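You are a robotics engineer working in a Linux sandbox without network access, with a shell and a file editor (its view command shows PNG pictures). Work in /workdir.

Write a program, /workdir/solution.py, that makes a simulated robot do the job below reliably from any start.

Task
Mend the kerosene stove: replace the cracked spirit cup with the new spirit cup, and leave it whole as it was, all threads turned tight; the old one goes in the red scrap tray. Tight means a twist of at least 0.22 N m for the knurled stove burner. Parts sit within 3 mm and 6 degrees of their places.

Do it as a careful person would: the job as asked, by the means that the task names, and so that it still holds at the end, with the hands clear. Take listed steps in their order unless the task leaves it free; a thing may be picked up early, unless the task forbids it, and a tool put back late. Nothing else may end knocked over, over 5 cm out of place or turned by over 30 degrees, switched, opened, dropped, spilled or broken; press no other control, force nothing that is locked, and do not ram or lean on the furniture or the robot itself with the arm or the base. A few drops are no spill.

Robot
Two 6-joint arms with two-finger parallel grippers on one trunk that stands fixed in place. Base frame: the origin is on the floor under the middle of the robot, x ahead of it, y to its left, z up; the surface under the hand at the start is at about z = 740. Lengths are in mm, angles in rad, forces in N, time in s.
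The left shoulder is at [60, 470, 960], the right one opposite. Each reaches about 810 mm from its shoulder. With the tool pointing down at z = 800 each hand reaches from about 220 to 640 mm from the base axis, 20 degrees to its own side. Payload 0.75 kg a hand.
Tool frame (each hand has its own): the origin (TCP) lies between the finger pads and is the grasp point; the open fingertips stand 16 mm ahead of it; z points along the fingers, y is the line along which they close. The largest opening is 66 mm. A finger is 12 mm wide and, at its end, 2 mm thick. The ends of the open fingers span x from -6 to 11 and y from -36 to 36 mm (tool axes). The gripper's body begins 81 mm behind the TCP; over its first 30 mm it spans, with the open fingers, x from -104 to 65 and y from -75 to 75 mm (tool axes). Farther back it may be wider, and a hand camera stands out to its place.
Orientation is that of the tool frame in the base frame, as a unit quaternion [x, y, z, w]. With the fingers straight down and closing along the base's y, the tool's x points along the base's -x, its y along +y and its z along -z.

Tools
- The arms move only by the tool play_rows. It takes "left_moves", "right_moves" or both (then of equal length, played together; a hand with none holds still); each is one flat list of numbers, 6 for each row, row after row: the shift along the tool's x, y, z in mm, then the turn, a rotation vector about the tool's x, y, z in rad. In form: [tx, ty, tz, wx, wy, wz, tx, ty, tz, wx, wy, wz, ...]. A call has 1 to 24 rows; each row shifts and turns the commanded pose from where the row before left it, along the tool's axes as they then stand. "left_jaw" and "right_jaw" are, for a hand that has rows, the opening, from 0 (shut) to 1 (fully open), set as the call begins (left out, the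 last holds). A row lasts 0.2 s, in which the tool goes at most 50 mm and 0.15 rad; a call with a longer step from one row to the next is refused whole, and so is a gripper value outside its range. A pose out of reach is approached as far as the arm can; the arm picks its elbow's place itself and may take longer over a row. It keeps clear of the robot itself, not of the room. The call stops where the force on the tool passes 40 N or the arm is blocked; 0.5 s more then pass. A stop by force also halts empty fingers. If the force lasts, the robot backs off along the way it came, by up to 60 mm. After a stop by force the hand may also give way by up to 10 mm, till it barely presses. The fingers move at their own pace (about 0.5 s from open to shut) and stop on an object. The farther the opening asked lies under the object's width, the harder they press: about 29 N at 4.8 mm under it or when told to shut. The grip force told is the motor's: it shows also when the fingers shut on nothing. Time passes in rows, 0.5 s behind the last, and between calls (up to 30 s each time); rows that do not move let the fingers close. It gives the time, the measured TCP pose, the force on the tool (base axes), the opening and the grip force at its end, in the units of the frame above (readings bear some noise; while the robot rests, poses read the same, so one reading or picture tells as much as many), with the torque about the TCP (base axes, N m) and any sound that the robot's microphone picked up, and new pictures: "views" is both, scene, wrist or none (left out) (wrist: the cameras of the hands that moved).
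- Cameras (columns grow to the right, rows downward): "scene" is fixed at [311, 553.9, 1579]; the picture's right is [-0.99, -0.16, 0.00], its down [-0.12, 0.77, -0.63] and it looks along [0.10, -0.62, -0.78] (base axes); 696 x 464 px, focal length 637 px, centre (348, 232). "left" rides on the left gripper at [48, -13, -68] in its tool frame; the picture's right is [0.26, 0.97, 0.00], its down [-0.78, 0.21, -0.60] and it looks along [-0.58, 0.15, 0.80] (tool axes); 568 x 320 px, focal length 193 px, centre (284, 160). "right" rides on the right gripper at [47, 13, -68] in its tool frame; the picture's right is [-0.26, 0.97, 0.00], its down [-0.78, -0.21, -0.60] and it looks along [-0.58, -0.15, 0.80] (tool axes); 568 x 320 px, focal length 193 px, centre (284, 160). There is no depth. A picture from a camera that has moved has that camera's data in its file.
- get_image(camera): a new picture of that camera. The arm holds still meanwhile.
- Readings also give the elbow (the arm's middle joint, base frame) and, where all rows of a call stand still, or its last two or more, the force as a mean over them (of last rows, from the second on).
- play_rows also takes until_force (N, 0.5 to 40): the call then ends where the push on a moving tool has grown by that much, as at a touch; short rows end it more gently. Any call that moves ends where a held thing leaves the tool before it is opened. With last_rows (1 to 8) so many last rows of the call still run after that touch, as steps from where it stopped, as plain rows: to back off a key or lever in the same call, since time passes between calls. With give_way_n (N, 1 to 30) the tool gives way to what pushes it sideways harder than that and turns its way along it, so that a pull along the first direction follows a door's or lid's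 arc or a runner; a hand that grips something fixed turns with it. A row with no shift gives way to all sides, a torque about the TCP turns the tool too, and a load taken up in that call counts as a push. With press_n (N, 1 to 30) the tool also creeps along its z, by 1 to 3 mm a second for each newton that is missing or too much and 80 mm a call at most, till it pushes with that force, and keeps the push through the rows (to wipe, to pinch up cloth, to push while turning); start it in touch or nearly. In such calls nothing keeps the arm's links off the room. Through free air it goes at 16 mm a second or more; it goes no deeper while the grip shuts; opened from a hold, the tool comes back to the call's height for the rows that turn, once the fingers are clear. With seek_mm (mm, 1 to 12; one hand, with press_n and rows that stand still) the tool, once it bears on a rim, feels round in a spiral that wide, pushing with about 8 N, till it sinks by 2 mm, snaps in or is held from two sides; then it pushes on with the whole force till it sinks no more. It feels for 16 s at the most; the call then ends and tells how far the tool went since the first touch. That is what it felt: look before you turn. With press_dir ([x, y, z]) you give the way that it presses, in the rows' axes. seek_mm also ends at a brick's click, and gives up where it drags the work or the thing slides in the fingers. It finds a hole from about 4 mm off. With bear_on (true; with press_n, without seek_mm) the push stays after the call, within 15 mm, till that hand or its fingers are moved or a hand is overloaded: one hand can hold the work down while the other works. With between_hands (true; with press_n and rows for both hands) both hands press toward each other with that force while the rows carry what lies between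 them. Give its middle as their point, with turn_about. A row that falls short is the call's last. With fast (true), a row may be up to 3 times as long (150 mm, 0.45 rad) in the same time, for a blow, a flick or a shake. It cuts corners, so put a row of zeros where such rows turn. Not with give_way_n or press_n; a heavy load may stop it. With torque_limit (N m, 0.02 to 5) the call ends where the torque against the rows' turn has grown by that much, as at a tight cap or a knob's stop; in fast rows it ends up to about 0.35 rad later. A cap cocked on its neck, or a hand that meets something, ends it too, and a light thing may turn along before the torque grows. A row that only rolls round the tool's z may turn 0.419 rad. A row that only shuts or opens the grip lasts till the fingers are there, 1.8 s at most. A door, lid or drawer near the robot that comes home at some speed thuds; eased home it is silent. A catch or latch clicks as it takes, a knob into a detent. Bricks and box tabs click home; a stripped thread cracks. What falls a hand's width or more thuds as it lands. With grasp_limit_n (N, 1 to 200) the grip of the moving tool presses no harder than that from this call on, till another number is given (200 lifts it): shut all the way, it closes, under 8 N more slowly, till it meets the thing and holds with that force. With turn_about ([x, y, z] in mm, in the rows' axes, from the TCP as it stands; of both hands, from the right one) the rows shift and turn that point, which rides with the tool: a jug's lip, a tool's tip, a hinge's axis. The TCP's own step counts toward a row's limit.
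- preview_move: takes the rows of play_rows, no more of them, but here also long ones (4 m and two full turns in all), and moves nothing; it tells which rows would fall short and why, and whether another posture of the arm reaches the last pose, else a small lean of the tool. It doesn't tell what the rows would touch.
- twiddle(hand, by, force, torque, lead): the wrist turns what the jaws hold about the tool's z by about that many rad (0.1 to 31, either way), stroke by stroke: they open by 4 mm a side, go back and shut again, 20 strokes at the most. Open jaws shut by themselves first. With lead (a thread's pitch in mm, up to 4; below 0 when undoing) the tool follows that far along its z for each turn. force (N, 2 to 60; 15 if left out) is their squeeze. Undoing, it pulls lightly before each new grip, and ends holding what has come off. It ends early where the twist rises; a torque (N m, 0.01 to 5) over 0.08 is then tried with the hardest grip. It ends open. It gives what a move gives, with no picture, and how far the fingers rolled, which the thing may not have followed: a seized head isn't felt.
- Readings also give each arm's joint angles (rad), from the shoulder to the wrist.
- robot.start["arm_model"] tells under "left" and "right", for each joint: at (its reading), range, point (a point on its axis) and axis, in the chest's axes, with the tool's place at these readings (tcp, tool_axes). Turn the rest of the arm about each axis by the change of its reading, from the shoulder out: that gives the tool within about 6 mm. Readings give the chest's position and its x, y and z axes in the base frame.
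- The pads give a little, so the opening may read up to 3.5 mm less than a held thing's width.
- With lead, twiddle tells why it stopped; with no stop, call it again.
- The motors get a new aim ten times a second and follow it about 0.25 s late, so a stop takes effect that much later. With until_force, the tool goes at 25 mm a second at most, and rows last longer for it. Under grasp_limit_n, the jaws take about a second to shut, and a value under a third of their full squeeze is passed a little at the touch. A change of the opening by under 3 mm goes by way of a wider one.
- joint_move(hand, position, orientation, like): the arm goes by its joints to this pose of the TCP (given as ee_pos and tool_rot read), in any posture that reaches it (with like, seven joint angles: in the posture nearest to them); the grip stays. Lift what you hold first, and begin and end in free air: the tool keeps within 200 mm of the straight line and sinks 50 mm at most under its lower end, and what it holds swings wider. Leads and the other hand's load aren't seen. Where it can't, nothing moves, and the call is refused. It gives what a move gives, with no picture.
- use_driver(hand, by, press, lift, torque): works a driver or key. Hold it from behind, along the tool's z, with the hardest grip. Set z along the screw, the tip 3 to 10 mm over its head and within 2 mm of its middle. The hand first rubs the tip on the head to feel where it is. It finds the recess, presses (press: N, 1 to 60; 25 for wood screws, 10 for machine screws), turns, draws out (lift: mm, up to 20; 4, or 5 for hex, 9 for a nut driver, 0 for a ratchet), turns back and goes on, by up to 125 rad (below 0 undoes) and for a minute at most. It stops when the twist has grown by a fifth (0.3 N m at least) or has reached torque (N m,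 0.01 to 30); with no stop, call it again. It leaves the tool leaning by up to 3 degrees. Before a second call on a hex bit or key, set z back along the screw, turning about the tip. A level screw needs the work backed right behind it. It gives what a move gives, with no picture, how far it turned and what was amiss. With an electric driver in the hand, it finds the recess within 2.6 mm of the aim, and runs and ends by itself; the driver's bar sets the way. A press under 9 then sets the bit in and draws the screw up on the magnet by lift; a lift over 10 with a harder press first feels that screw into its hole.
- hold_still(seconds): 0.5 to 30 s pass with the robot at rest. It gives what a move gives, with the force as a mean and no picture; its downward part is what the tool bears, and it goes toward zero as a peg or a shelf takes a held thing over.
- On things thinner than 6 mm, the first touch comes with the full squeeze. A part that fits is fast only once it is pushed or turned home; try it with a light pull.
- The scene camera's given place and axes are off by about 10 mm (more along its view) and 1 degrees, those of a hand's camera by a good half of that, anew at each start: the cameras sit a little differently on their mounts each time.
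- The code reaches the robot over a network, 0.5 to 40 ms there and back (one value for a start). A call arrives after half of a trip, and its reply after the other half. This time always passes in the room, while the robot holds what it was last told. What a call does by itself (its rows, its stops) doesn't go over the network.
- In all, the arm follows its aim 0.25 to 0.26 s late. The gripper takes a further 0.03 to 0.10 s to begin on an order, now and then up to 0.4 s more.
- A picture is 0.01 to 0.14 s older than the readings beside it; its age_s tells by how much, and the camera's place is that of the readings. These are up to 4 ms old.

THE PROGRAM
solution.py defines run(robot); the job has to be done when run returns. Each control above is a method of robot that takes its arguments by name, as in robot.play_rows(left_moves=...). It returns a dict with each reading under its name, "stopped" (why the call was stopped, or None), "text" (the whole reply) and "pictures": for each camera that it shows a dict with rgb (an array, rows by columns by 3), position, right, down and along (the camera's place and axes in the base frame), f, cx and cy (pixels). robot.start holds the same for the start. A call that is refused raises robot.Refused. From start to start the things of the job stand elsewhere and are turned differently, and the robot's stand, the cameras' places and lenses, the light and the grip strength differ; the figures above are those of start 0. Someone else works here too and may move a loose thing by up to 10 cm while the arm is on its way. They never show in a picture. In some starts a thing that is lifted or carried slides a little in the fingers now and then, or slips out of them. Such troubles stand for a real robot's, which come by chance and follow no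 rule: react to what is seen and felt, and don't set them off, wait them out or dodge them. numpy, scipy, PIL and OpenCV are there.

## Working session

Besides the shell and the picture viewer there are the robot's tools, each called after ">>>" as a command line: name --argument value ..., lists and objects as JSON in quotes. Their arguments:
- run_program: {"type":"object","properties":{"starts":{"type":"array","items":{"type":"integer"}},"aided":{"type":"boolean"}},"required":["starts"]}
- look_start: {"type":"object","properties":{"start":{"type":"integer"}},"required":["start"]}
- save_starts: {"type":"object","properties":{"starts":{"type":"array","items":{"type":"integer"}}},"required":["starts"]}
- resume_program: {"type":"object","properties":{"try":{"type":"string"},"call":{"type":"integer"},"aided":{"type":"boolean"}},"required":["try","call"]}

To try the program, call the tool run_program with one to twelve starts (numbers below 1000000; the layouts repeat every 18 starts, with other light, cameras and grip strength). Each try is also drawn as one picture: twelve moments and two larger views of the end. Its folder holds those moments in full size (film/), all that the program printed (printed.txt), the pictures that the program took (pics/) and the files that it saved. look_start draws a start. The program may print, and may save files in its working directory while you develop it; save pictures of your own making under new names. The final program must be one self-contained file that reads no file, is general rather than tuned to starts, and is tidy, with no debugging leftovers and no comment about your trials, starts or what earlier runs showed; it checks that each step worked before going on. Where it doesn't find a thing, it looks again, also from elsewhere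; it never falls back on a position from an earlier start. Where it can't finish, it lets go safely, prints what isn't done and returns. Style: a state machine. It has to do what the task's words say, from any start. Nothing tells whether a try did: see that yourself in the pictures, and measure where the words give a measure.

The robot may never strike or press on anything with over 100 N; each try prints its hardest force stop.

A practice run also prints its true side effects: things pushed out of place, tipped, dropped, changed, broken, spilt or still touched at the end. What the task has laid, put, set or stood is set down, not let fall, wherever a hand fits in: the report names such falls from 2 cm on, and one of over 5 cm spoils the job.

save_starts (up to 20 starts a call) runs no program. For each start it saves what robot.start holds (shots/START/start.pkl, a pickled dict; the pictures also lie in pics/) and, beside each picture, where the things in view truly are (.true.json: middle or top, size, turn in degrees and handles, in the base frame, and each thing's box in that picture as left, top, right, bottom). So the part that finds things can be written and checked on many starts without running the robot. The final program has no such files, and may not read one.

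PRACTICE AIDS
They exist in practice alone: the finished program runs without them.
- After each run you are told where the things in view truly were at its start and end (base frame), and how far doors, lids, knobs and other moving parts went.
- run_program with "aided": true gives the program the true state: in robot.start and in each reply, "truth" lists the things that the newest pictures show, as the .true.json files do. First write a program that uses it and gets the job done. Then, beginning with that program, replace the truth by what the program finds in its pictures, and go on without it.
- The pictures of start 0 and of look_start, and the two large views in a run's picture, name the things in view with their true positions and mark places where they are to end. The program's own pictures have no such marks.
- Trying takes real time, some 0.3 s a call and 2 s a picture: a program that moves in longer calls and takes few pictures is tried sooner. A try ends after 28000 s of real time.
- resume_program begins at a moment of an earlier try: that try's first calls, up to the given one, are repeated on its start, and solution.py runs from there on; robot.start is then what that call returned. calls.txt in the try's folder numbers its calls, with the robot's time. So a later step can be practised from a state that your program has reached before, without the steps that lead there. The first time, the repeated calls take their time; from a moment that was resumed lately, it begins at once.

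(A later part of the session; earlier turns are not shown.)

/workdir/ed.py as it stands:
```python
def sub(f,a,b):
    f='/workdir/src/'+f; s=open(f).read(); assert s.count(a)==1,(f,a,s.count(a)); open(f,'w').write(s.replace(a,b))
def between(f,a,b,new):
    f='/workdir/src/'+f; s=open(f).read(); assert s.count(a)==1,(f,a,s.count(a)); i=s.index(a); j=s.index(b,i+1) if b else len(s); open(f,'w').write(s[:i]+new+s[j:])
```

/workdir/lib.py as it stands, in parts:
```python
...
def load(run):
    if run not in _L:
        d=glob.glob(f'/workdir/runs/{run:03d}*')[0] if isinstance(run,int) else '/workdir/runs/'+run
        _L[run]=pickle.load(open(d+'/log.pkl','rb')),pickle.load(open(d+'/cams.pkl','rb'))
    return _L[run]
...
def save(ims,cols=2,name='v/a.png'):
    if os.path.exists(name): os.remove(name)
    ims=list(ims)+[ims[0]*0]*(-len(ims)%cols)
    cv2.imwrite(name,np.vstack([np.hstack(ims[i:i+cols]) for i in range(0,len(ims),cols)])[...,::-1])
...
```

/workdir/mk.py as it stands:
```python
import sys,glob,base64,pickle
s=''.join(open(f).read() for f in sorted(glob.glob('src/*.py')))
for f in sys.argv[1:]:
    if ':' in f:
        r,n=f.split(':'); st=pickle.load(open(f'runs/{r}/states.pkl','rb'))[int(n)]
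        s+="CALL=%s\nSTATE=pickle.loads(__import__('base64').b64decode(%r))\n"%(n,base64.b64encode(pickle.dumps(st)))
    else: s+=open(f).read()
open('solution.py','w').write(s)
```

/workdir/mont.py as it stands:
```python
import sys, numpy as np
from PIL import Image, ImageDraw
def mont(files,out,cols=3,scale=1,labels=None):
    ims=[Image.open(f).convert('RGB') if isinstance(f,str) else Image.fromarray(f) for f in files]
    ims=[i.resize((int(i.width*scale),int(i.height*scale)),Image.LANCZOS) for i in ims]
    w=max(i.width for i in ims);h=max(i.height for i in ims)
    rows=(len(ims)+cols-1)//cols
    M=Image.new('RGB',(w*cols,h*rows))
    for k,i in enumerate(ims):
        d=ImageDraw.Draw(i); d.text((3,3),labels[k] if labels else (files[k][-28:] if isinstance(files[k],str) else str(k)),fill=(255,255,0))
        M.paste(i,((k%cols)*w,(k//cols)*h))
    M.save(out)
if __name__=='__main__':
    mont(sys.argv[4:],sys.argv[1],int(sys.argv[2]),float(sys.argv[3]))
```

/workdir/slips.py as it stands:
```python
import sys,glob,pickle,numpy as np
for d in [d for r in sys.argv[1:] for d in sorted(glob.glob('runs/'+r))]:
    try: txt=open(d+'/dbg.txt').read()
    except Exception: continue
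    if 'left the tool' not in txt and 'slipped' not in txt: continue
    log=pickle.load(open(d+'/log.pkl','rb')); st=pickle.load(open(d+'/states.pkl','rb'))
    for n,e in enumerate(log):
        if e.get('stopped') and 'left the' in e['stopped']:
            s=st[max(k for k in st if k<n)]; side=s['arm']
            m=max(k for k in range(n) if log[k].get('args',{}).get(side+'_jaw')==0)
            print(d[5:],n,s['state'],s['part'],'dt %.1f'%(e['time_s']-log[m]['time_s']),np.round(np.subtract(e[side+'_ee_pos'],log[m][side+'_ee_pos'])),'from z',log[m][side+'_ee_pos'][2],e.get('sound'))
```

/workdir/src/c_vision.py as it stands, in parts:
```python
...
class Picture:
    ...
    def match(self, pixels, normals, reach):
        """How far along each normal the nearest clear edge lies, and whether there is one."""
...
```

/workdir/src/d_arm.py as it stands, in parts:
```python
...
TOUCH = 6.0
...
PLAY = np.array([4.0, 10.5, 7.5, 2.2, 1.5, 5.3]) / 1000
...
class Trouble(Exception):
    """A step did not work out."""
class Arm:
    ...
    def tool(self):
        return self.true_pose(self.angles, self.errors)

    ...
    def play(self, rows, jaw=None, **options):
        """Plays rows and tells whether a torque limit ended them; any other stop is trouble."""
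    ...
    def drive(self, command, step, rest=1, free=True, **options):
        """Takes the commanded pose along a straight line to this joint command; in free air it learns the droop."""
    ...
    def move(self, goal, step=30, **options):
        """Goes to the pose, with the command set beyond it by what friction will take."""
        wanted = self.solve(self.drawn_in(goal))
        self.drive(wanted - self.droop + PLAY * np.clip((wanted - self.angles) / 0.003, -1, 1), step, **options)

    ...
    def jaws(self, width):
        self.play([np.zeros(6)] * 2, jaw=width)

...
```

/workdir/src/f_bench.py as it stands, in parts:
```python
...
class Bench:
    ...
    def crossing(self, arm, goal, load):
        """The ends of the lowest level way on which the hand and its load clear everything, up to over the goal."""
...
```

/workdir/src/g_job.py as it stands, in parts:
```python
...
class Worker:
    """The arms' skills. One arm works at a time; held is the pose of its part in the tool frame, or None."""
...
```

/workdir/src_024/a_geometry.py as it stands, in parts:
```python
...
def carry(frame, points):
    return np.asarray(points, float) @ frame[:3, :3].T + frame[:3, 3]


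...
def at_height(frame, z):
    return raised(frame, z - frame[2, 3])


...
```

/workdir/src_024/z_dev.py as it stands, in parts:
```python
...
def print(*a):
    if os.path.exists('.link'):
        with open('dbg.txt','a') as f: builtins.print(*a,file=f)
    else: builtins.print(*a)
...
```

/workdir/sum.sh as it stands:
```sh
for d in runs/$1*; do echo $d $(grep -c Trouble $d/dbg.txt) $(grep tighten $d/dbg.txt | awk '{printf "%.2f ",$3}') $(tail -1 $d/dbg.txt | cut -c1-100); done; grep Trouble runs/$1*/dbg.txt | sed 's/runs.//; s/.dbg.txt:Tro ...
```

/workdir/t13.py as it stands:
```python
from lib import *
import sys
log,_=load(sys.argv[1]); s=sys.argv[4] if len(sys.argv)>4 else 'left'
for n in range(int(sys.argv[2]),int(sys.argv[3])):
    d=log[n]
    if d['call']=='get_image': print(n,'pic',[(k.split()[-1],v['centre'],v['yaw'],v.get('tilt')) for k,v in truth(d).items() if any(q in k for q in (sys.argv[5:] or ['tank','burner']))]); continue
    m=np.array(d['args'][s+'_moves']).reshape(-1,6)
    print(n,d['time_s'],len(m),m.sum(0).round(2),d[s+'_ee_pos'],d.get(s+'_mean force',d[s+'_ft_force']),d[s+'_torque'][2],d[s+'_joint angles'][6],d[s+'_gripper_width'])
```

View /workdir/runs/026_start119/film.png

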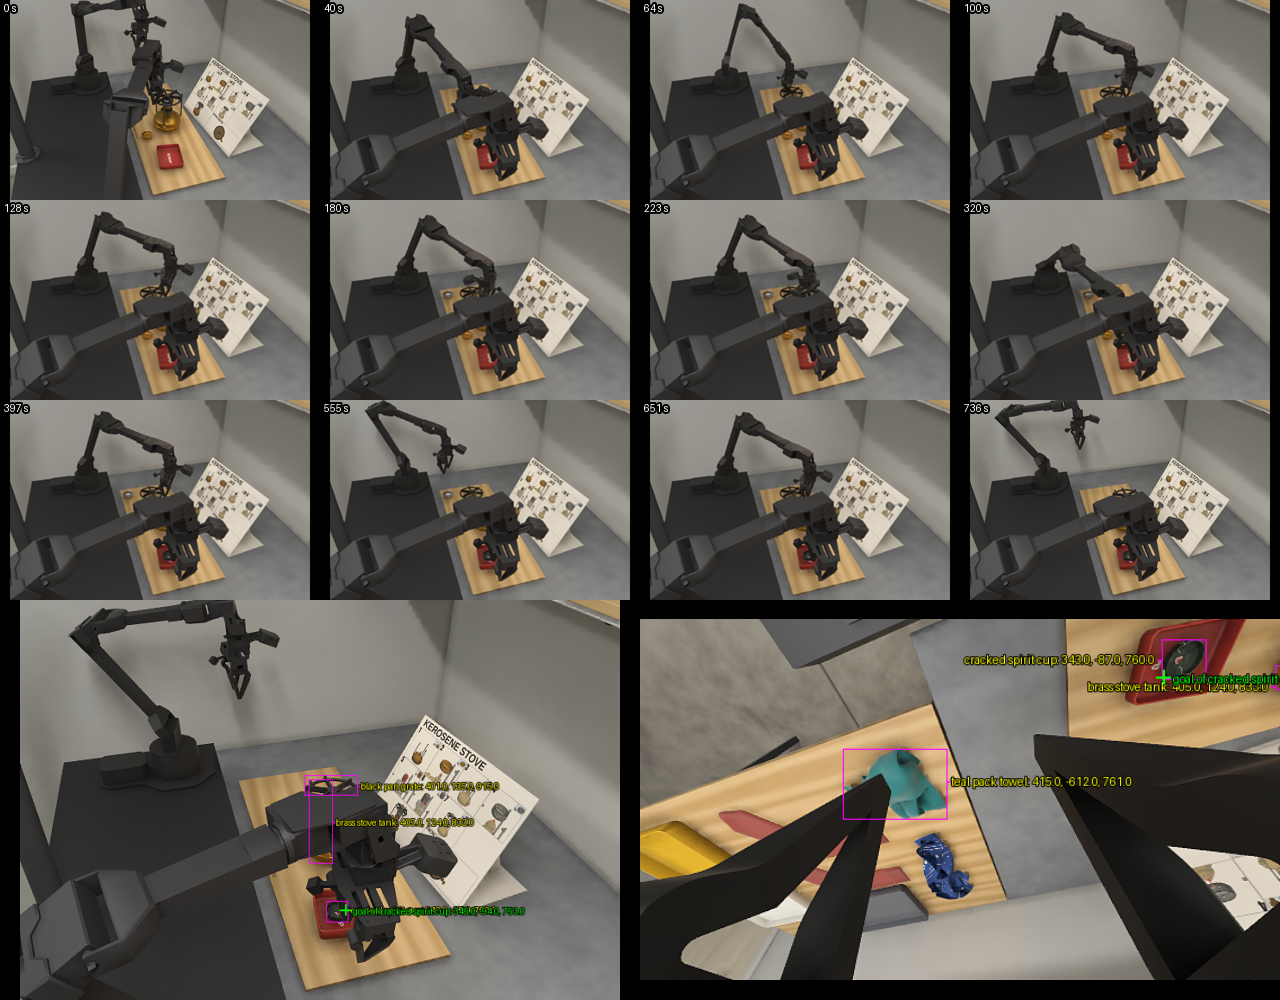

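```bash
cd /workdir; python3 t13.py 026_start121 104 121; python3 - <<'E'
from lib import *
import lib,collections
ims=[]
for r in ('026_start119','026_start118'):
    n=[int(m[1]) for l in open(f'runs/{r}/dbg.txt') if (m:=re.match(r'\s+find (\d+) grate',l))][-1]
    ims.append(np.asarray(load(r)[0][n]['pictures']['left']['rgb']))
save(ims)
F=collections.defaultdict(list)
for d in sorted(glob.glob('runs/026*')):
    for l in open(d+'/dbg.txt'):
        w=l.split()
        if w and w[0].isdigit(): st=' '.join(w[2:])
        if w and w[0]=='touch': F[st].append(round(float(l.rsplit('[',1)[1].strip(']\n').split()[2])))
for k,v in F.items(): print(k,sorted(v))
E
```

```text
104 155.8 12 [279.77 187.98   7.18  -0.01   0.02  -0.  ] [275.4, 533.4, 961.7] [4.7, 1.1, 1.3] 0.05 -0.833 56.5
105 158.2 9 [ -2.7   -4.96 172.44   0.03   0.03   0.02] [275.5, 533.5, 792.5] [2.2, 1.2, 2.6] 0.01 -0.834 56.5
106 pic []
107 161.2 9 [ 1.86 -2.2  21.33  0.01  0.   -0.  ] [273.0, 531.4, 771.2] [-1.6, 1.4, 11.9] -0.01 -0.824 56.5
108 162.6 4 [ 2.99 -3.52  5.53  0.02  0.02  0.  ] [273.1, 531.0, 769.7] [-1.64, 2.14, 19.94] -0.13 -0.827 56.3
109 163.9 4 [ 2.67 -3.15  4.95  0.02  0.01  0.  ] [272.4, 530.6, 765.6] [-3.04, 1.18, 27.67] -0.04 -0.817 56.2
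110 165.0 4 [ 2.68 -3.16  4.97  0.02  0.02  0.  ] [272.4, 530.5, 765.8] [-5.97, 0.5, 40.71] 0.06 -0.824 56.2
111 167.0 7 [ -2.28   3.92 -29.28  -0.02  -0.01  -0.  ] [272.8, 531.4, 792.1] [0.2, 1.4, -3.7] -0.05 -0.819 56.2
112 168.0 2 [ 5.37 -2.75  0.91 -0.   -0.   -0.  ] [272.6, 531.1, 792.9] [3.7, 0.7, -3.1] -0.05 -0.819 56.2
113 pic []
114 171.3 11 [-1.46  4.49 29.54  0.02  0.02 -0.01] [270.4, 534.2, 765.9] [-4.4, -2.8, 10.5] -0.03 -0.796 56.2
115 172.7 4 [ 2.83 -3.29  5.19  0.02  0.02  0.  ] [270.7, 534.3, 765.8] [-11.97, -5.86, 35.9] 0.11 -0.817 56.2
116 174.7 7 [ -2.28   3.89 -29.27  -0.02  -0.01   0.  ] [271.7, 535.1, 791.6] [0.3, 0.3, -3.2] 0.06 -0.812 56.2
117 175.5 1 [-0.41 -3.57  3.25  0.01  0.01  0.02] [271.5, 533.5, 790.8] [-3.9, 0.3, 1.1] 0.01 -0.813 56.2
118 176.4 2 [ 0.98 -0.83  5.43  0.01  0.   -0.01] [271.8, 532.3, 786.4] [-2.7, -0.2, 2.4] 0.0 -0.799 56.2
119 pic []
120 179.3 9 [ 3.51 -1.86 21.99  0.01  0.    0.  ] [269.5, 533.7, 766.2] [-1.9, -1.3, 3.4] 0.05 -0.812 56.2
put_aside grate [8, 9, 9, 10, 13, 13, 16, 16, 16, 17, 18, 19]
put_aside outer cap [7, 8, 8, 8, 9, 9, 11, 11, 13, 13, 14, 15]
put_aside inner cap [9, 10, 12, 12, 13, 14, 15, 16, 17, 19, 22, 25]
put_aside wind collar [18, 18, 22, 24, 25, 25, 26, 27, 28, 29, 31, 34]
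put_aside burner [10, 11, 13, 15, 16, 17, 17, 18, 19, 19, 20, 25]
put_aside cracked cup [7, 8, 9, 9, 10, 10, 10]
scrap cracked cup [6, 6, 7, 7, 8, 8, 9, 9, 11, 11, 12, 12]
put_aside new cup [8, 12]
fit new cup [6, 7, 8, 8, 9, 10, 10, 10, 11, 11, 13, 13]
fit burner [7, 7, 8, 8, 9, 10, 11, 12, 12, 13, 16, 16]
fit wind collar [7, 8, 9, 10, 10, 10, 10, 10, 10, 10, 12, 12]
fit inner cap [7, 7, 7, 8, 9, 9, 10, 10, 10, 10, 11, 12]
fit outer cap [6, 8, 8, 8, 9, 9, 9, 9, 9, 10, 11, 12]
fit grate [7, 7, 8, 8, 8, 8, 8, 9, 10, 11, 12, 14]
```

View /workdir/v/a.png

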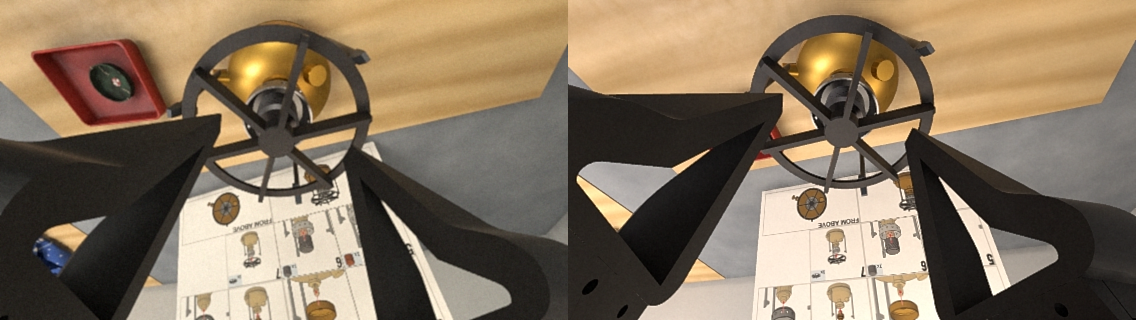

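```bash
cd /workdir; python3 slips.py '02[56]*'; cat > e26.py <<'E'
from ed import *
between('d_arm.py','''        for _ in range(7):
            height''','''            self.drive(command, step=5, rest=2''','''        for _ in range(8):
            height, command = self.tool[2, 3], self.command.copy()
            if height < z + 1 or self.force[2] > 2 * TOUCH:
                return
            command[1] = max(command[1], self.angles[1] - self.droop[1] + PLAY[1]) + 0.011
''')
E
python3 e26.py; cat > drop.py <<'E'
MOST_TROUBLES=24
_travel=Worker.travel; _lift=Worker.lift; ARMED=[]; RNG=[]; NDROP={}
def lift(W,h):
    if not RNG: RNG.append(np.random.default_rng(int(W.robot.start['pictures']['left']['rgb'].sum())))
    p=W.arm.tool[:3,3].copy(); _lift(W,h); ARMED.clear()
    if RNG[0].random()<(0.1 if p[2]>820 else 0.8 if W.part is W.bench.burner else .35) and NDROP.get(W.part.name,0)<1: ARMED.append((p,RNG[0].uniform(90,185)))
def travel(W,goal,stay_up=False):
    if ARMED and W.held is not None:
        p,left=ARMED.pop(); up,over=W.bench.crossing(W.arm,goal,carry(W.held,W.part.shape.points)); NDROP[W.part.name]=NDROP.get(W.part.name,0)+1
        rise=up[2,3]-p[2]; W.arm.move(at_height(up,p[2]+min(left,rise)),step=20)
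        W.arm.jaws(W.part.opening); W.arm.play([np.zeros(6)]*3); W.arm.jaws(0)
        raise Trouble('DROP %s rise %.0f from z %.0f'%(W.part.name,min(left,rise),p[2]))
    _travel(W,goal,stay_up)
Worker.travel=travel; Worker.lift=lift
_search=Worker.search
def search(W,t):
    try: return _search(W,t)
    except Trouble: W.troubles+=12; raise
Worker.search=search
E
python3 mk.py drop.py; python3 -c "import solution"
```

```text
025_start102 37 deliver outer cap dt 4.8 [11. 52. 44.] from z 903.6 None
025_start105 264 deliver new cup dt 4.2 [ -0.   0. 141.] from z 765.9 None
026_start118 159 deliver burner dt 4.4 [-1.  2. 99.] from z 875.4 None
026_start118 381 deliver wind collar dt 3.4 [  0.   3. 109.] from z 774.0 None
```

>>> run_program --starts '[201,202,203,204,205,206,207,208,209,210]' --aided true

```text
start 201: the program ran to its end; ended at 755 s after 502 calls; force stops 0; side effects: none; picture: runs/027_start201/film.png
truly, at the start (base frame, mm): new spirit cup middle [302.0, -50.0, 756.0], turned -7.0 degrees; steel wind collar middle [454.0, 180.0, 880.0], turned -90.0 degrees; perforated outer cap middle [454.0, 180.0, 886.0], turned -90.0 degrees; black pan grate middle [454.0, 180.0, 915.0], turned -90.0 degrees; knurled stove burner middle [454.0, 180.0, 859.0], turned -90.0 degrees; cracked spirit cup middle [454.0, 180.0, 840.0], turned -90.0 degrees; kero scrap top [494.0, -10.0, 753.0], turned -90.0 degrees; brass stove tank middle [458.0, 168.0, 833.0], turned -90.0 degrees; kerosene stove board middle [429.0, 180.0, 750.0], turned -90.0 degrees; red scrap tray middle [494.0, -10.0, 763.0], turned -90.0 degrees
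truly, at the end (base frame, mm): new spirit cup middle [450.0, 183.0, 840.0], turned -7.0 degrees; steel wind collar middle [450.0, 182.0, 880.0], turned -88.0 degrees; perforated outer cap middle [451.0, 182.0, 886.0], turned -88.0 degrees; black pan grate middle [451.0, 182.0, 915.0], turned -90.0 degrees; knurled stove burner middle [450.0, 183.0, 859.0], turned 152.0 degrees; cracked spirit cup middle [496.0, -7.0, 760.0], turned -72.0 degrees; kero scrap top [494.0, -9.0, 753.0], turned -90.0 degrees; teal pack towel middle [465.0, -562.0, 761.0], its own corners [[561.0, -481.0, 741.0], [536.0, -555.0, 741.0], [425.0, -664.0, 758.0], [482.0, -491.0, 747.0]], 22% lying open; brass stove tank middle [455.0, 171.0, 833.0], turned -90.0 degrees; kerosene stove board middle [429.0, 180.0, 750.0], turned -90.0 degrees

start 202: the program ran to its end; ended at 785 s after 507 calls; force stops 0; side effects: none; picture: runs/027_start202/film.png
truly, at the start (base frame, mm): new spirit cup middle [287.0, 98.0, 756.0], turned -99.0 degrees; steel wind collar middle [404.0, 130.0, 880.0], turned -90.0 degrees; perforated outer cap middle [404.0, 130.0, 886.0], turned -90.0 degrees; black pan grate middle [404.0, 130.0, 915.0], turned -90.0 degrees; knurled stove burner middle [404.0, 130.0, 859.0], turned -90.0 degrees; cracked spirit cup middle [404.0, 130.0, 840.0], turned -90.0 degrees; kero scrap top [360.0, -69.0, 753.0], turned 76.0 degrees; red scrap tray middle [360.0, -69.0, 763.0], turned 76.0 degrees; brass stove tank middle [409.0, 118.0, 833.0], turned -90.0 degrees; kerosene stove board middle [379.0, 130.0, 750.0], turned -90.0 degrees
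truly, at the end (base frame, mm): new spirit cup middle [401.0, 135.0, 840.0], turned -20.0 degrees; steel wind collar middle [401.0, 136.0, 880.0], turned -84.0 degrees; perforated outer cap middle [400.0, 135.0, 886.0], turned -88.0 degrees; black pan grate middle [401.0, 136.0, 915.0], turned -90.0 degrees; knurled stove burner middle [400.0, 135.0, 859.0], turned 164.0 degrees; cracked spirit cup middle [367.0, -71.0, 760.0], turned -114.0 degrees; kero scrap top [360.0, -69.0, 753.0], turned 76.0 degrees; teal pack towel middle [415.0, -612.0, 761.0], its own corners [[511.0, -531.0, 741.0], [486.0, -605.0, 741.0], [375.0, -714.0, 758.0], [432.0, -541.0, 747.0]], 22% lying open

start 203: the program ran to its end; ended at 852 s after 567 calls; force stops 0; side effects: none; picture: runs/027_start203/film.png
truly, at the start (base frame, mm): new spirit cup middle [283.0, 4.0, 756.0], turned -109.0 degrees; steel wind collar middle [404.0, 230.0, 880.0], turned -90.0 degrees; perforated outer cap middle [404.0, 230.0, 886.0], turned -90.0 degrees; black pan grate middle [404.0, 230.0, 915.0], turned -90.0 degrees; knurled stove burner middle [404.0, 230.0, 859.0], turned -90.0 degrees; cracked spirit cup middle [404.0, 230.0, 840.0], turned -90.0 degrees; kero scrap top [408.0, 64.0, 753.0], turned 7.0 degrees; red scrap tray middle [408.0, 64.0, 763.0], turned 7.0 degrees; brass stove tank middle [409.0, 218.0, 833.0], turned -90.0 degrees; kerosene stove board middle [379.0, 230.0, 750.0], turned -90.0 degrees
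truly, at the end (base frame, mm): black pan grate middle [400.0, 237.0, 915.0], turned -90.0 degrees; cracked spirit cup middle [411.0, 64.0, 760.0], turned -135.0 degrees; kero scrap top [408.0, 64.0, 753.0], turned 7.0 degrees; brass stove tank middle [403.0, 225.0, 833.0], turned -90.0 degrees; teal pack towel middle [415.0, -512.0, 761.0], its own corners [[511.0, -431.0, 741.0], [486.0, -505.0, 741.0], [375.0, -614.0, 758.0], [432.0, -441.0, 747.0]], 22% lying open; kerosene stove board middle [379.0, 230.0, 750.0], turned -90.0 degrees

start 204: the program ran to its end; ended at 991 s after 679 calls; force stops 0; side effects: none; picture: runs/027_start204/film.png
truly, at the start (base frame, mm): new spirit cup middle [321.0, -3.0, 756.0], turned -9.0 degrees; steel wind collar middle [454.0, 80.0, 880.0], turned -90.0 degrees; perforated outer cap middle [454.0, 80.0, 886.0], turned -90.0 degrees; black pan grate middle [454.0, 80.0, 915.0], turned -90.0 degrees; knurled stove burner middle [454.0, 80.0, 859.0], turned -90.0 degrees; cracked spirit cup middle [454.0, 80.0, 840.0], turned -90.0 degrees; kero scrap top [457.0, -90.0, 753.0], turned 95.0 degrees; brass stove tank middle [458.0, 68.0, 833.0], turned -90.0 degrees; kerosene stove board middle [429.0, 80.0, 750.0], turned -90.0 degrees; red scrap tray middle [457.0, -90.0, 763.0], turned 95.0 degrees; kerosene stove leaflet middle [734.0, 88.0, 873.0], turned -100.0 degrees
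truly, at the end (base frame, mm): new spirit cup middle [450.0, 83.0, 840.0], turned 31.0 degrees; steel wind collar middle [450.0, 84.0, 880.0], turned -89.0 degrees; perforated outer cap middle [450.0, 84.0, 886.0], turned -89.0 degrees; black pan grate middle [450.0, 84.0, 915.0], turned -90.0 degrees; knurled stove burner middle [450.0, 84.0, 859.0], turned 161.0 degrees; cracked spirit cup middle [457.0, -91.0, 760.0], turned -59.0 degrees; kero scrap top [457.0, -90.0, 753.0], turned 95.0 degrees; teal pack towel middle [465.0, -662.0, 761.0], its own corners [[562.0, -581.0, 741.0], [536.0, -655.0, 741.0], [425.0, -764.0, 758.0], [482.0, -591.0, 747.0]], 22% lying open

start 205: the program ran to its end; ended at 805 s after 528 calls; force stops 0; side effects: none; picture: runs/027_start205/film.png
truly, at the start (base frame, mm): new spirit cup middle [398.0, -14.0, 756.0], turned -115.0 degrees; steel wind collar middle [454.0, 130.0, 880.0], turned -90.0 degrees; perforated outer cap middle [454.0, 130.0, 886.0], turned -90.0 degrees; black pan grate middle [454.0, 130.0, 915.0], turned -90.0 degrees; knurled stove burner middle [454.0, 130.0, 859.0], turned -90.0 degrees; cracked spirit cup middle [454.0, 130.0, 840.0], turned -90.0 degrees; kero scrap top [494.0, -60.0, 753.0], turned -90.0 degrees; red scrap tray middle [494.0, -60.0, 763.0], turned -90.0 degrees; brass stove tank middle [458.0, 118.0, 833.0], turned -90.0 degrees; kerosene stove board middle [429.0, 130.0, 750.0], turned -90.0 degrees
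truly, at the end (base frame, mm): new spirit cup middle [451.0, 132.0, 840.0], turned -128.0 degrees; steel wind collar middle [451.0, 133.0, 880.0], turned -87.0 degrees; perforated outer cap middle [451.0, 133.0, 886.0], turned -84.0 degrees; black pan grate middle [451.0, 132.0, 915.0], turned -90.0 degrees; knurled stove burner middle [451.0, 133.0, 859.0], turned 135.0 degrees; cracked spirit cup middle [489.0, -67.0, 760.0], turned 107.0 degrees; kero scrap top [494.0, -60.0, 753.0], turned -90.0 degrees; teal pack towel middle [465.0, -612.0, 761.0], its own corners [[561.0, -531.0, 741.0], [536.0, -605.0, 741.0], [425.0, -714.0, 758.0], [482.0, -541.0, 747.0]], 22% lying open

start 206: the program ran to its end; ended at 910 s after 565 calls; force stops 0; side effects: none; picture: runs/027_start206/film.png
truly, at the start (base frame, mm): new spirit cup middle [375.0, 24.0, 756.0], turned -53.0 degrees; steel wind collar middle [454.0, 230.0, 880.0], turned -90.0 degrees; perforated outer cap middle [454.0, 230.0, 886.0], turned -90.0 degrees; black pan grate middle [454.0, 230.0, 915.0], turned -90.0 degrees; knurled stove burner middle [454.0, 230.0, 859.0], turned -90.0 degrees; cracked spirit cup middle [454.0, 230.0, 840.0], turned -90.0 degrees; kero scrap top [494.0, 40.0, 753.0], turned -90.0 degrees; red scrap tray middle [494.0, 40.0, 763.0], turned -90.0 degrees; brass stove tank middle [459.0, 218.0, 833.0], turned -90.0 degrees; kerosene stove board middle [429.0, 230.0, 750.0], turned -90.0 degrees
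truly, at the end (base frame, mm): new spirit cup middle [445.0, 235.0, 840.0], turned -55.0 degrees; steel wind collar middle [444.0, 236.0, 880.0], turned -87.0 degrees; perforated outer cap middle [444.0, 235.0, 886.0], turned -78.0 degrees; black pan grate middle [445.0, 236.0, 915.0], turned -90.0 degrees; knurled stove burner middle [445.0, 236.0, 859.0], turned 146.0 degrees; cracked spirit cup middle [488.0, 49.0, 760.0], turned -102.0 degrees; kero scrap top [494.0, 40.0, 753.0], turned -90.0 degrees; teal pack towel middle [465.0, -512.0, 761.0], its own corners [[561.0, -431.0, 741.0], [536.0, -505.0, 741.0], [425.0, -614.0, 758.0], [482.0, -441.0, 747.0]], 22% lying open; brass stove tank middle [449.0, 224.0, 833.0], turned -90.0 degrees; kerosene stove board middle [429.0, 230.0, 750.0], turned -90.0 degrees

start 207: the program ran to its end; ended at 900 s after 568 calls; force stops 0; side effects: none; picture: runs/027_start207/film.png
truly, at the start (base frame, mm): new spirit cup middle [354.0, -60.0, 756.0], turned -117.0 degrees; steel wind collar middle [454.0, 130.0, 880.0], turned -90.0 degrees; perforated outer cap middle [454.0, 130.0, 886.0], turned -90.0 degrees; black pan grate middle [454.0, 130.0, 915.0], turned -90.0 degrees; knurled stove burner middle [454.0, 130.0, 859.0], turned -90.0 degrees; cracked spirit cup middle [454.0, 130.0, 840.0], turned -90.0 degrees; kero scrap top [494.0, -60.0, 753.0], turned -90.0 degrees; brass stove tank middle [459.0, 118.0, 833.0], turned -90.0 degrees; kerosene stove board middle [429.0, 130.0, 750.0], turned -90.0 degrees; red scrap tray middle [494.0, -60.0, 763.0], turned -90.0 degrees; kerosene stove leaflet middle [714.0, 129.0, 873.0], turned -94.0 degrees
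truly, at the end (base frame, mm): new spirit cup middle [449.0, 135.0, 840.0], turned 101.0 degrees; steel wind collar middle [449.0, 134.0, 880.0], turned -90.0 degrees; perforated outer cap middle [449.0, 134.0, 886.0], turned -80.0 degrees; black pan grate middle [450.0, 135.0, 915.0], turned -91.0 degrees; knurled stove burner middle [449.0, 134.0, 859.0], turned -18.0 degrees; cracked spirit cup middle [491.0, -67.0, 760.0], turned 111.0 degrees; kero scrap top [494.0, -60.0, 753.0], turned -90.0 degrees; teal pack towel middle [465.0, -612.0, 761.0], its own corners [[561.0, -531.0, 741.0], [536.0, -605.0, 741.0], [425.0, -714.0, 758.0], [482.0, -541.0, 747.0]], 22% lying open

start 208: the program ran to its end; ended at 1027 s after 646 calls; force stops 0; side effects: none; picture: runs/027_start208/film.png
truly, at the start (base frame, mm): new spirit cup middle [292.0, -91.0, 756.0], turned 157.0 degrees; steel wind collar middle [404.0, 130.0, 880.0], turned -90.0 degrees; perforated outer cap middle [404.0, 130.0, 886.0], turned -90.0 degrees; black pan grate middle [404.0, 130.0, 915.0], turned -90.0 degrees; cracked spirit cup middle [404.0, 130.0, 840.0], turned -90.0 degrees; kero scrap top [444.0, -60.0, 753.0], turned -90.0 degrees; red scrap tray middle [444.0, -60.0, 763.0], turned -90.0 degrees; brass stove tank middle [409.0, 118.0, 833.0], turned -90.0 degrees; kerosene stove board middle [379.0, 130.0, 750.0], turned -90.0 degrees
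truly, at the end (base frame, mm): new spirit cup middle [395.0, 129.0, 840.0], turned 178.0 degrees; steel wind collar middle [394.0, 130.0, 880.0], turned -86.0 degrees; perforated outer cap middle [394.0, 130.0, 886.0], turned -71.0 degrees; black pan grate middle [395.0, 130.0, 915.0], turned -88.0 degrees; knurled stove burner middle [395.0, 129.0, 859.0], turned 162.0 degrees; cracked spirit cup middle [445.0, -59.0, 760.0], turned 171.0 degrees; kero scrap top [444.0, -60.0, 753.0], turned -90.0 degrees; teal pack towel middle [415.0, -612.0, 761.0], its own corners [[511.0, -531.0, 741.0], [486.0, -605.0, 741.0], [375.0, -714.0, 758.0], [432.0, -541.0, 747.0]], 22% lying open; brass stove tank middle [400.0, 117.0, 833.0], turned -88.0 degrees

start 209: the program ran to its end; ended at 744 s after 502 calls; force stops 0; side effects: none; picture: runs/027_start209/film.png
truly, at the start (base frame, mm): new spirit cup middle [288.0, 68.0, 756.0], turned 170.0 degrees; steel wind collar middle [404.0, 130.0, 880.0], turned -90.0 degrees; perforated outer cap middle [404.0, 130.0, 886.0], turned -90.0 degrees; black pan grate middle [404.0, 130.0, 915.0], turned -90.0 degrees; knurled stove burner middle [404.0, 130.0, 859.0], turned -90.0 degrees; cracked spirit cup middle [404.0, 130.0, 840.0], turned -90.0 degrees; kero scrap top [345.0, -94.0, 753.0], turned -99.0 degrees; red scrap tray middle [345.0, -94.0, 763.0], turned -99.0 degrees; brass stove tank middle [409.0, 118.0, 833.0], turned -90.0 degrees; kerosene stove board middle [379.0, 130.0, 750.0], turned -90.0 degrees; kerosene stove leaflet middle [666.0, 69.0, 873.0], turned -83.0 degrees
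truly, at the end (base frame, mm): new spirit cup middle [402.0, 133.0, 840.0], turned -51.0 degrees; steel wind collar middle [402.0, 132.0, 880.0], turned -86.0 degrees; perforated outer cap middle [402.0, 131.0, 886.0], turned -82.0 degrees; black pan grate middle [402.0, 131.0, 915.0], turned -90.0 degrees; knurled stove burner middle [402.0, 132.0, 859.0], turned -168.0 degrees; cracked spirit cup middle [345.0, -88.0, 760.0], turned 78.0 degrees; kero scrap top [345.0, -94.0, 753.0], turned -99.0 degrees; teal pack towel middle [415.0, -612.0, 761.0], its own corners [[511.0, -531.0, 741.0], [486.0, -605.0, 741.0], [375.0, -714.0, 758.0], [432.0, -541.0, 747.0]], 22% lying open; brass stove tank middle [407.0, 120.0, 833.0], turned -90.0 degrees

start 210: the program ran to its end; ended at 1116 s after 684 calls; force stops 0; side effects: none; picture: runs/027_start210/film.png
truly, at the start (base frame, mm): new spirit cup middle [288.0, -96.0, 756.0], turned 47.0 degrees; steel wind collar middle [404.0, 30.0, 880.0], turned -90.0 degrees; perforated outer cap middle [404.0, 30.0, 886.0], turned -90.0 degrees; black pan grate middle [404.0, 30.0, 915.0], turned -90.0 degrees; knurled stove burner middle [404.0, 30.0, 859.0], turned -90.0 degrees; cracked spirit cup middle [404.0, 30.0, 840.0], turned -90.0 degrees; kero scrap top [444.0, -160.0, 753.0], turned -90.0 degrees; brass stove tank middle [409.0, 18.0, 833.0], turned -90.0 degrees; red scrap tray middle [444.0, -160.0, 763.0], turned -90.0 degrees; kerosene stove board middle [379.0, 30.0, 750.0], turned -90.0 degrees; kerosene stove leaflet middle [685.0, 2.0, 873.0], turned -94.0 degrees
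truly, at the end (base frame, mm): new spirit cup middle [402.0, 33.0, 840.0], turned -108.0 degrees; steel wind collar middle [403.0, 33.0, 880.0], turned -88.0 degrees; perforated outer cap middle [402.0, 34.0, 886.0], turned -87.0 degrees; black pan grate middle [403.0, 34.0, 915.0], turned -91.0 degrees; knurled stove burner middle [402.0, 33.0, 859.0], turned 144.0 degrees; cracked spirit cup middle [441.0, -159.0, 760.0], turned -59.0 degrees; kero scrap top [444.0, -160.0, 753.0], turned -90.0 degrees; red scrap tray middle [444.0, -160.0, 763.0], turned -90.0 degrees
```

```bash
cd /workdir && ls src && wc -l src/*.py && cat mk.py && sh sum.sh 027 2>&1 | head -120
```

```text
a_geometry.py
b_models.py
c_vision.py
d_arm.py
e_survey.py
f_bench.py
g_job.py
z_dev.py
  179 src/a_geometry.py
  106 src/b_models.py
  222 src/c_vision.py
  250 src/d_arm.py
  156 src/e_survey.py
  298 src/f_bench.py
  478 src/g_job.py
  100 src/z_dev.py
 1789 total
import sys,glob,base64,pickle
s=''.join(open(f).read() for f in sorted(glob.glob('src/*.py')))
for f in sys.argv[1:]:
    if ':' in f:
        r,n=f.split(':'); st=pickle.load(open(f'runs/{r}/states.pkl','rb'))[int(n)]
        s+="CALL=%s\nSTATE=pickle.loads(__import__('base64').b64decode(%r))\n"%(n,base64.b64encode(pickle.dumps(st)))
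    else: s+=open(f).read()
open('solution.py','w').write(s)
runs/027_start201 2 0.35 The stove is mended and the cracked cup lies in the tray.
runs/027_start202 3 0.36 The stove is mended and the cracked cup lies in the tray.
runs/027_start203 4 0.28 0.44 The stove is mended and the cracked cup lies in the tray.
runs/027_start204 5 0.34 The stove is mended and the cracked cup lies in the tray.
runs/027_start205 1 0.27 0.37 The stove is mended and the cracked cup lies in the tray.
runs/027_start206 5 0.37 The stove is mended and the cracked cup lies in the tray.
runs/027_start207 3 0.37 The stove is mended and the cracked cup lies in the tray.
runs/027_start208 6 0.37 The stove is mended and the cracked cup lies in the tray.
runs/027_start209 2 0.39 The stove is mended and the cracked cup lies in the tray.
runs/027_start210 6 0.37 The stove is mended and the cracked cup lies in the tray.
027_start201 fit: DROP burner rise 148 from z 784
027_start201 fit: DROP grate rise 109 from z 770
027_start202 fit: DROP burner rise 152 from z 784
027_start202 fit: stopped in row 7 (left hand): the held thing left the tool; the commanded pose is now the measured one
027_start202 fit: DROP grate rise 140 from z 771
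027_start203 put_aside: DROP grate rise 27 from z 928
027_start203 fit: DROP new cup rise 184 from z 768
027_start203 fit: stopped in row 9 (left hand): the held thing left the tool; the commanded pose is now the measured one
027_start203 fit: DROP wind collar rise 136 from z 773
027_start204 scrap: DROP cracked cup rise 108 from z 767
027_start204 fit: DROP new cup rise 92 from z 767
027_start204 fit: DROP burner rise 146 from z 784
027_start204 fit: the burner doesn't go down on its seat
027_start204 fit: DROP wind collar rise 138 from z 775
027_start205 fit: DROP burner rise 160 from z 785
027_start206 put_aside: DROP inner cap rise 62 from z 899
027_start206 put_aside: DROP wind collar rise 69 from z 895
027_start206 fit: DROP burner rise 171 from z 784
027_start206 fit: stopped in row 8 (left hand): the held thing left the tool; the commanded pose is now the measured one
027_start206 fit: DROP outer cap rise 95 from z 786
027_start207 put_aside: DROP wind collar rise 66 from z 892
027_start207 fit: DROP burner rise 143 from z 785
027_start207 fit: DROP inner cap rise 171 from z 773
027_start208 put_aside: DROP wind collar rise 65 from z 893
027_start208 scrap: DROP cracked cup rise 125 from z 767
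027_start208 pick_up: the fingers have missed the cracked cup
027_start208 fit: DROP burner rise 108 from z 785
027_start208 fit: DROP inner cap rise 125 from z 773
027_start208 fit: DROP outer cap rise 150 from z 785
027_start209 fit: DROP burner rise 157 from z 784
027_start209 fit: something keeps the left hand from its place
027_start210 put_aside: DROP cracked cup rise 66 from z 851
027_start210 pick_up: the left hand can't reach [ 276.  -93. 1081.]
027_start210 fit: DROP burner rise 126 from z 784
027_start210 fit: DROP wind collar rise 181 from z 774
027_start210 fit: DROP inner cap rise 118 from z 772
027_start210 fit: DROP grate rise 133 from z 770
```

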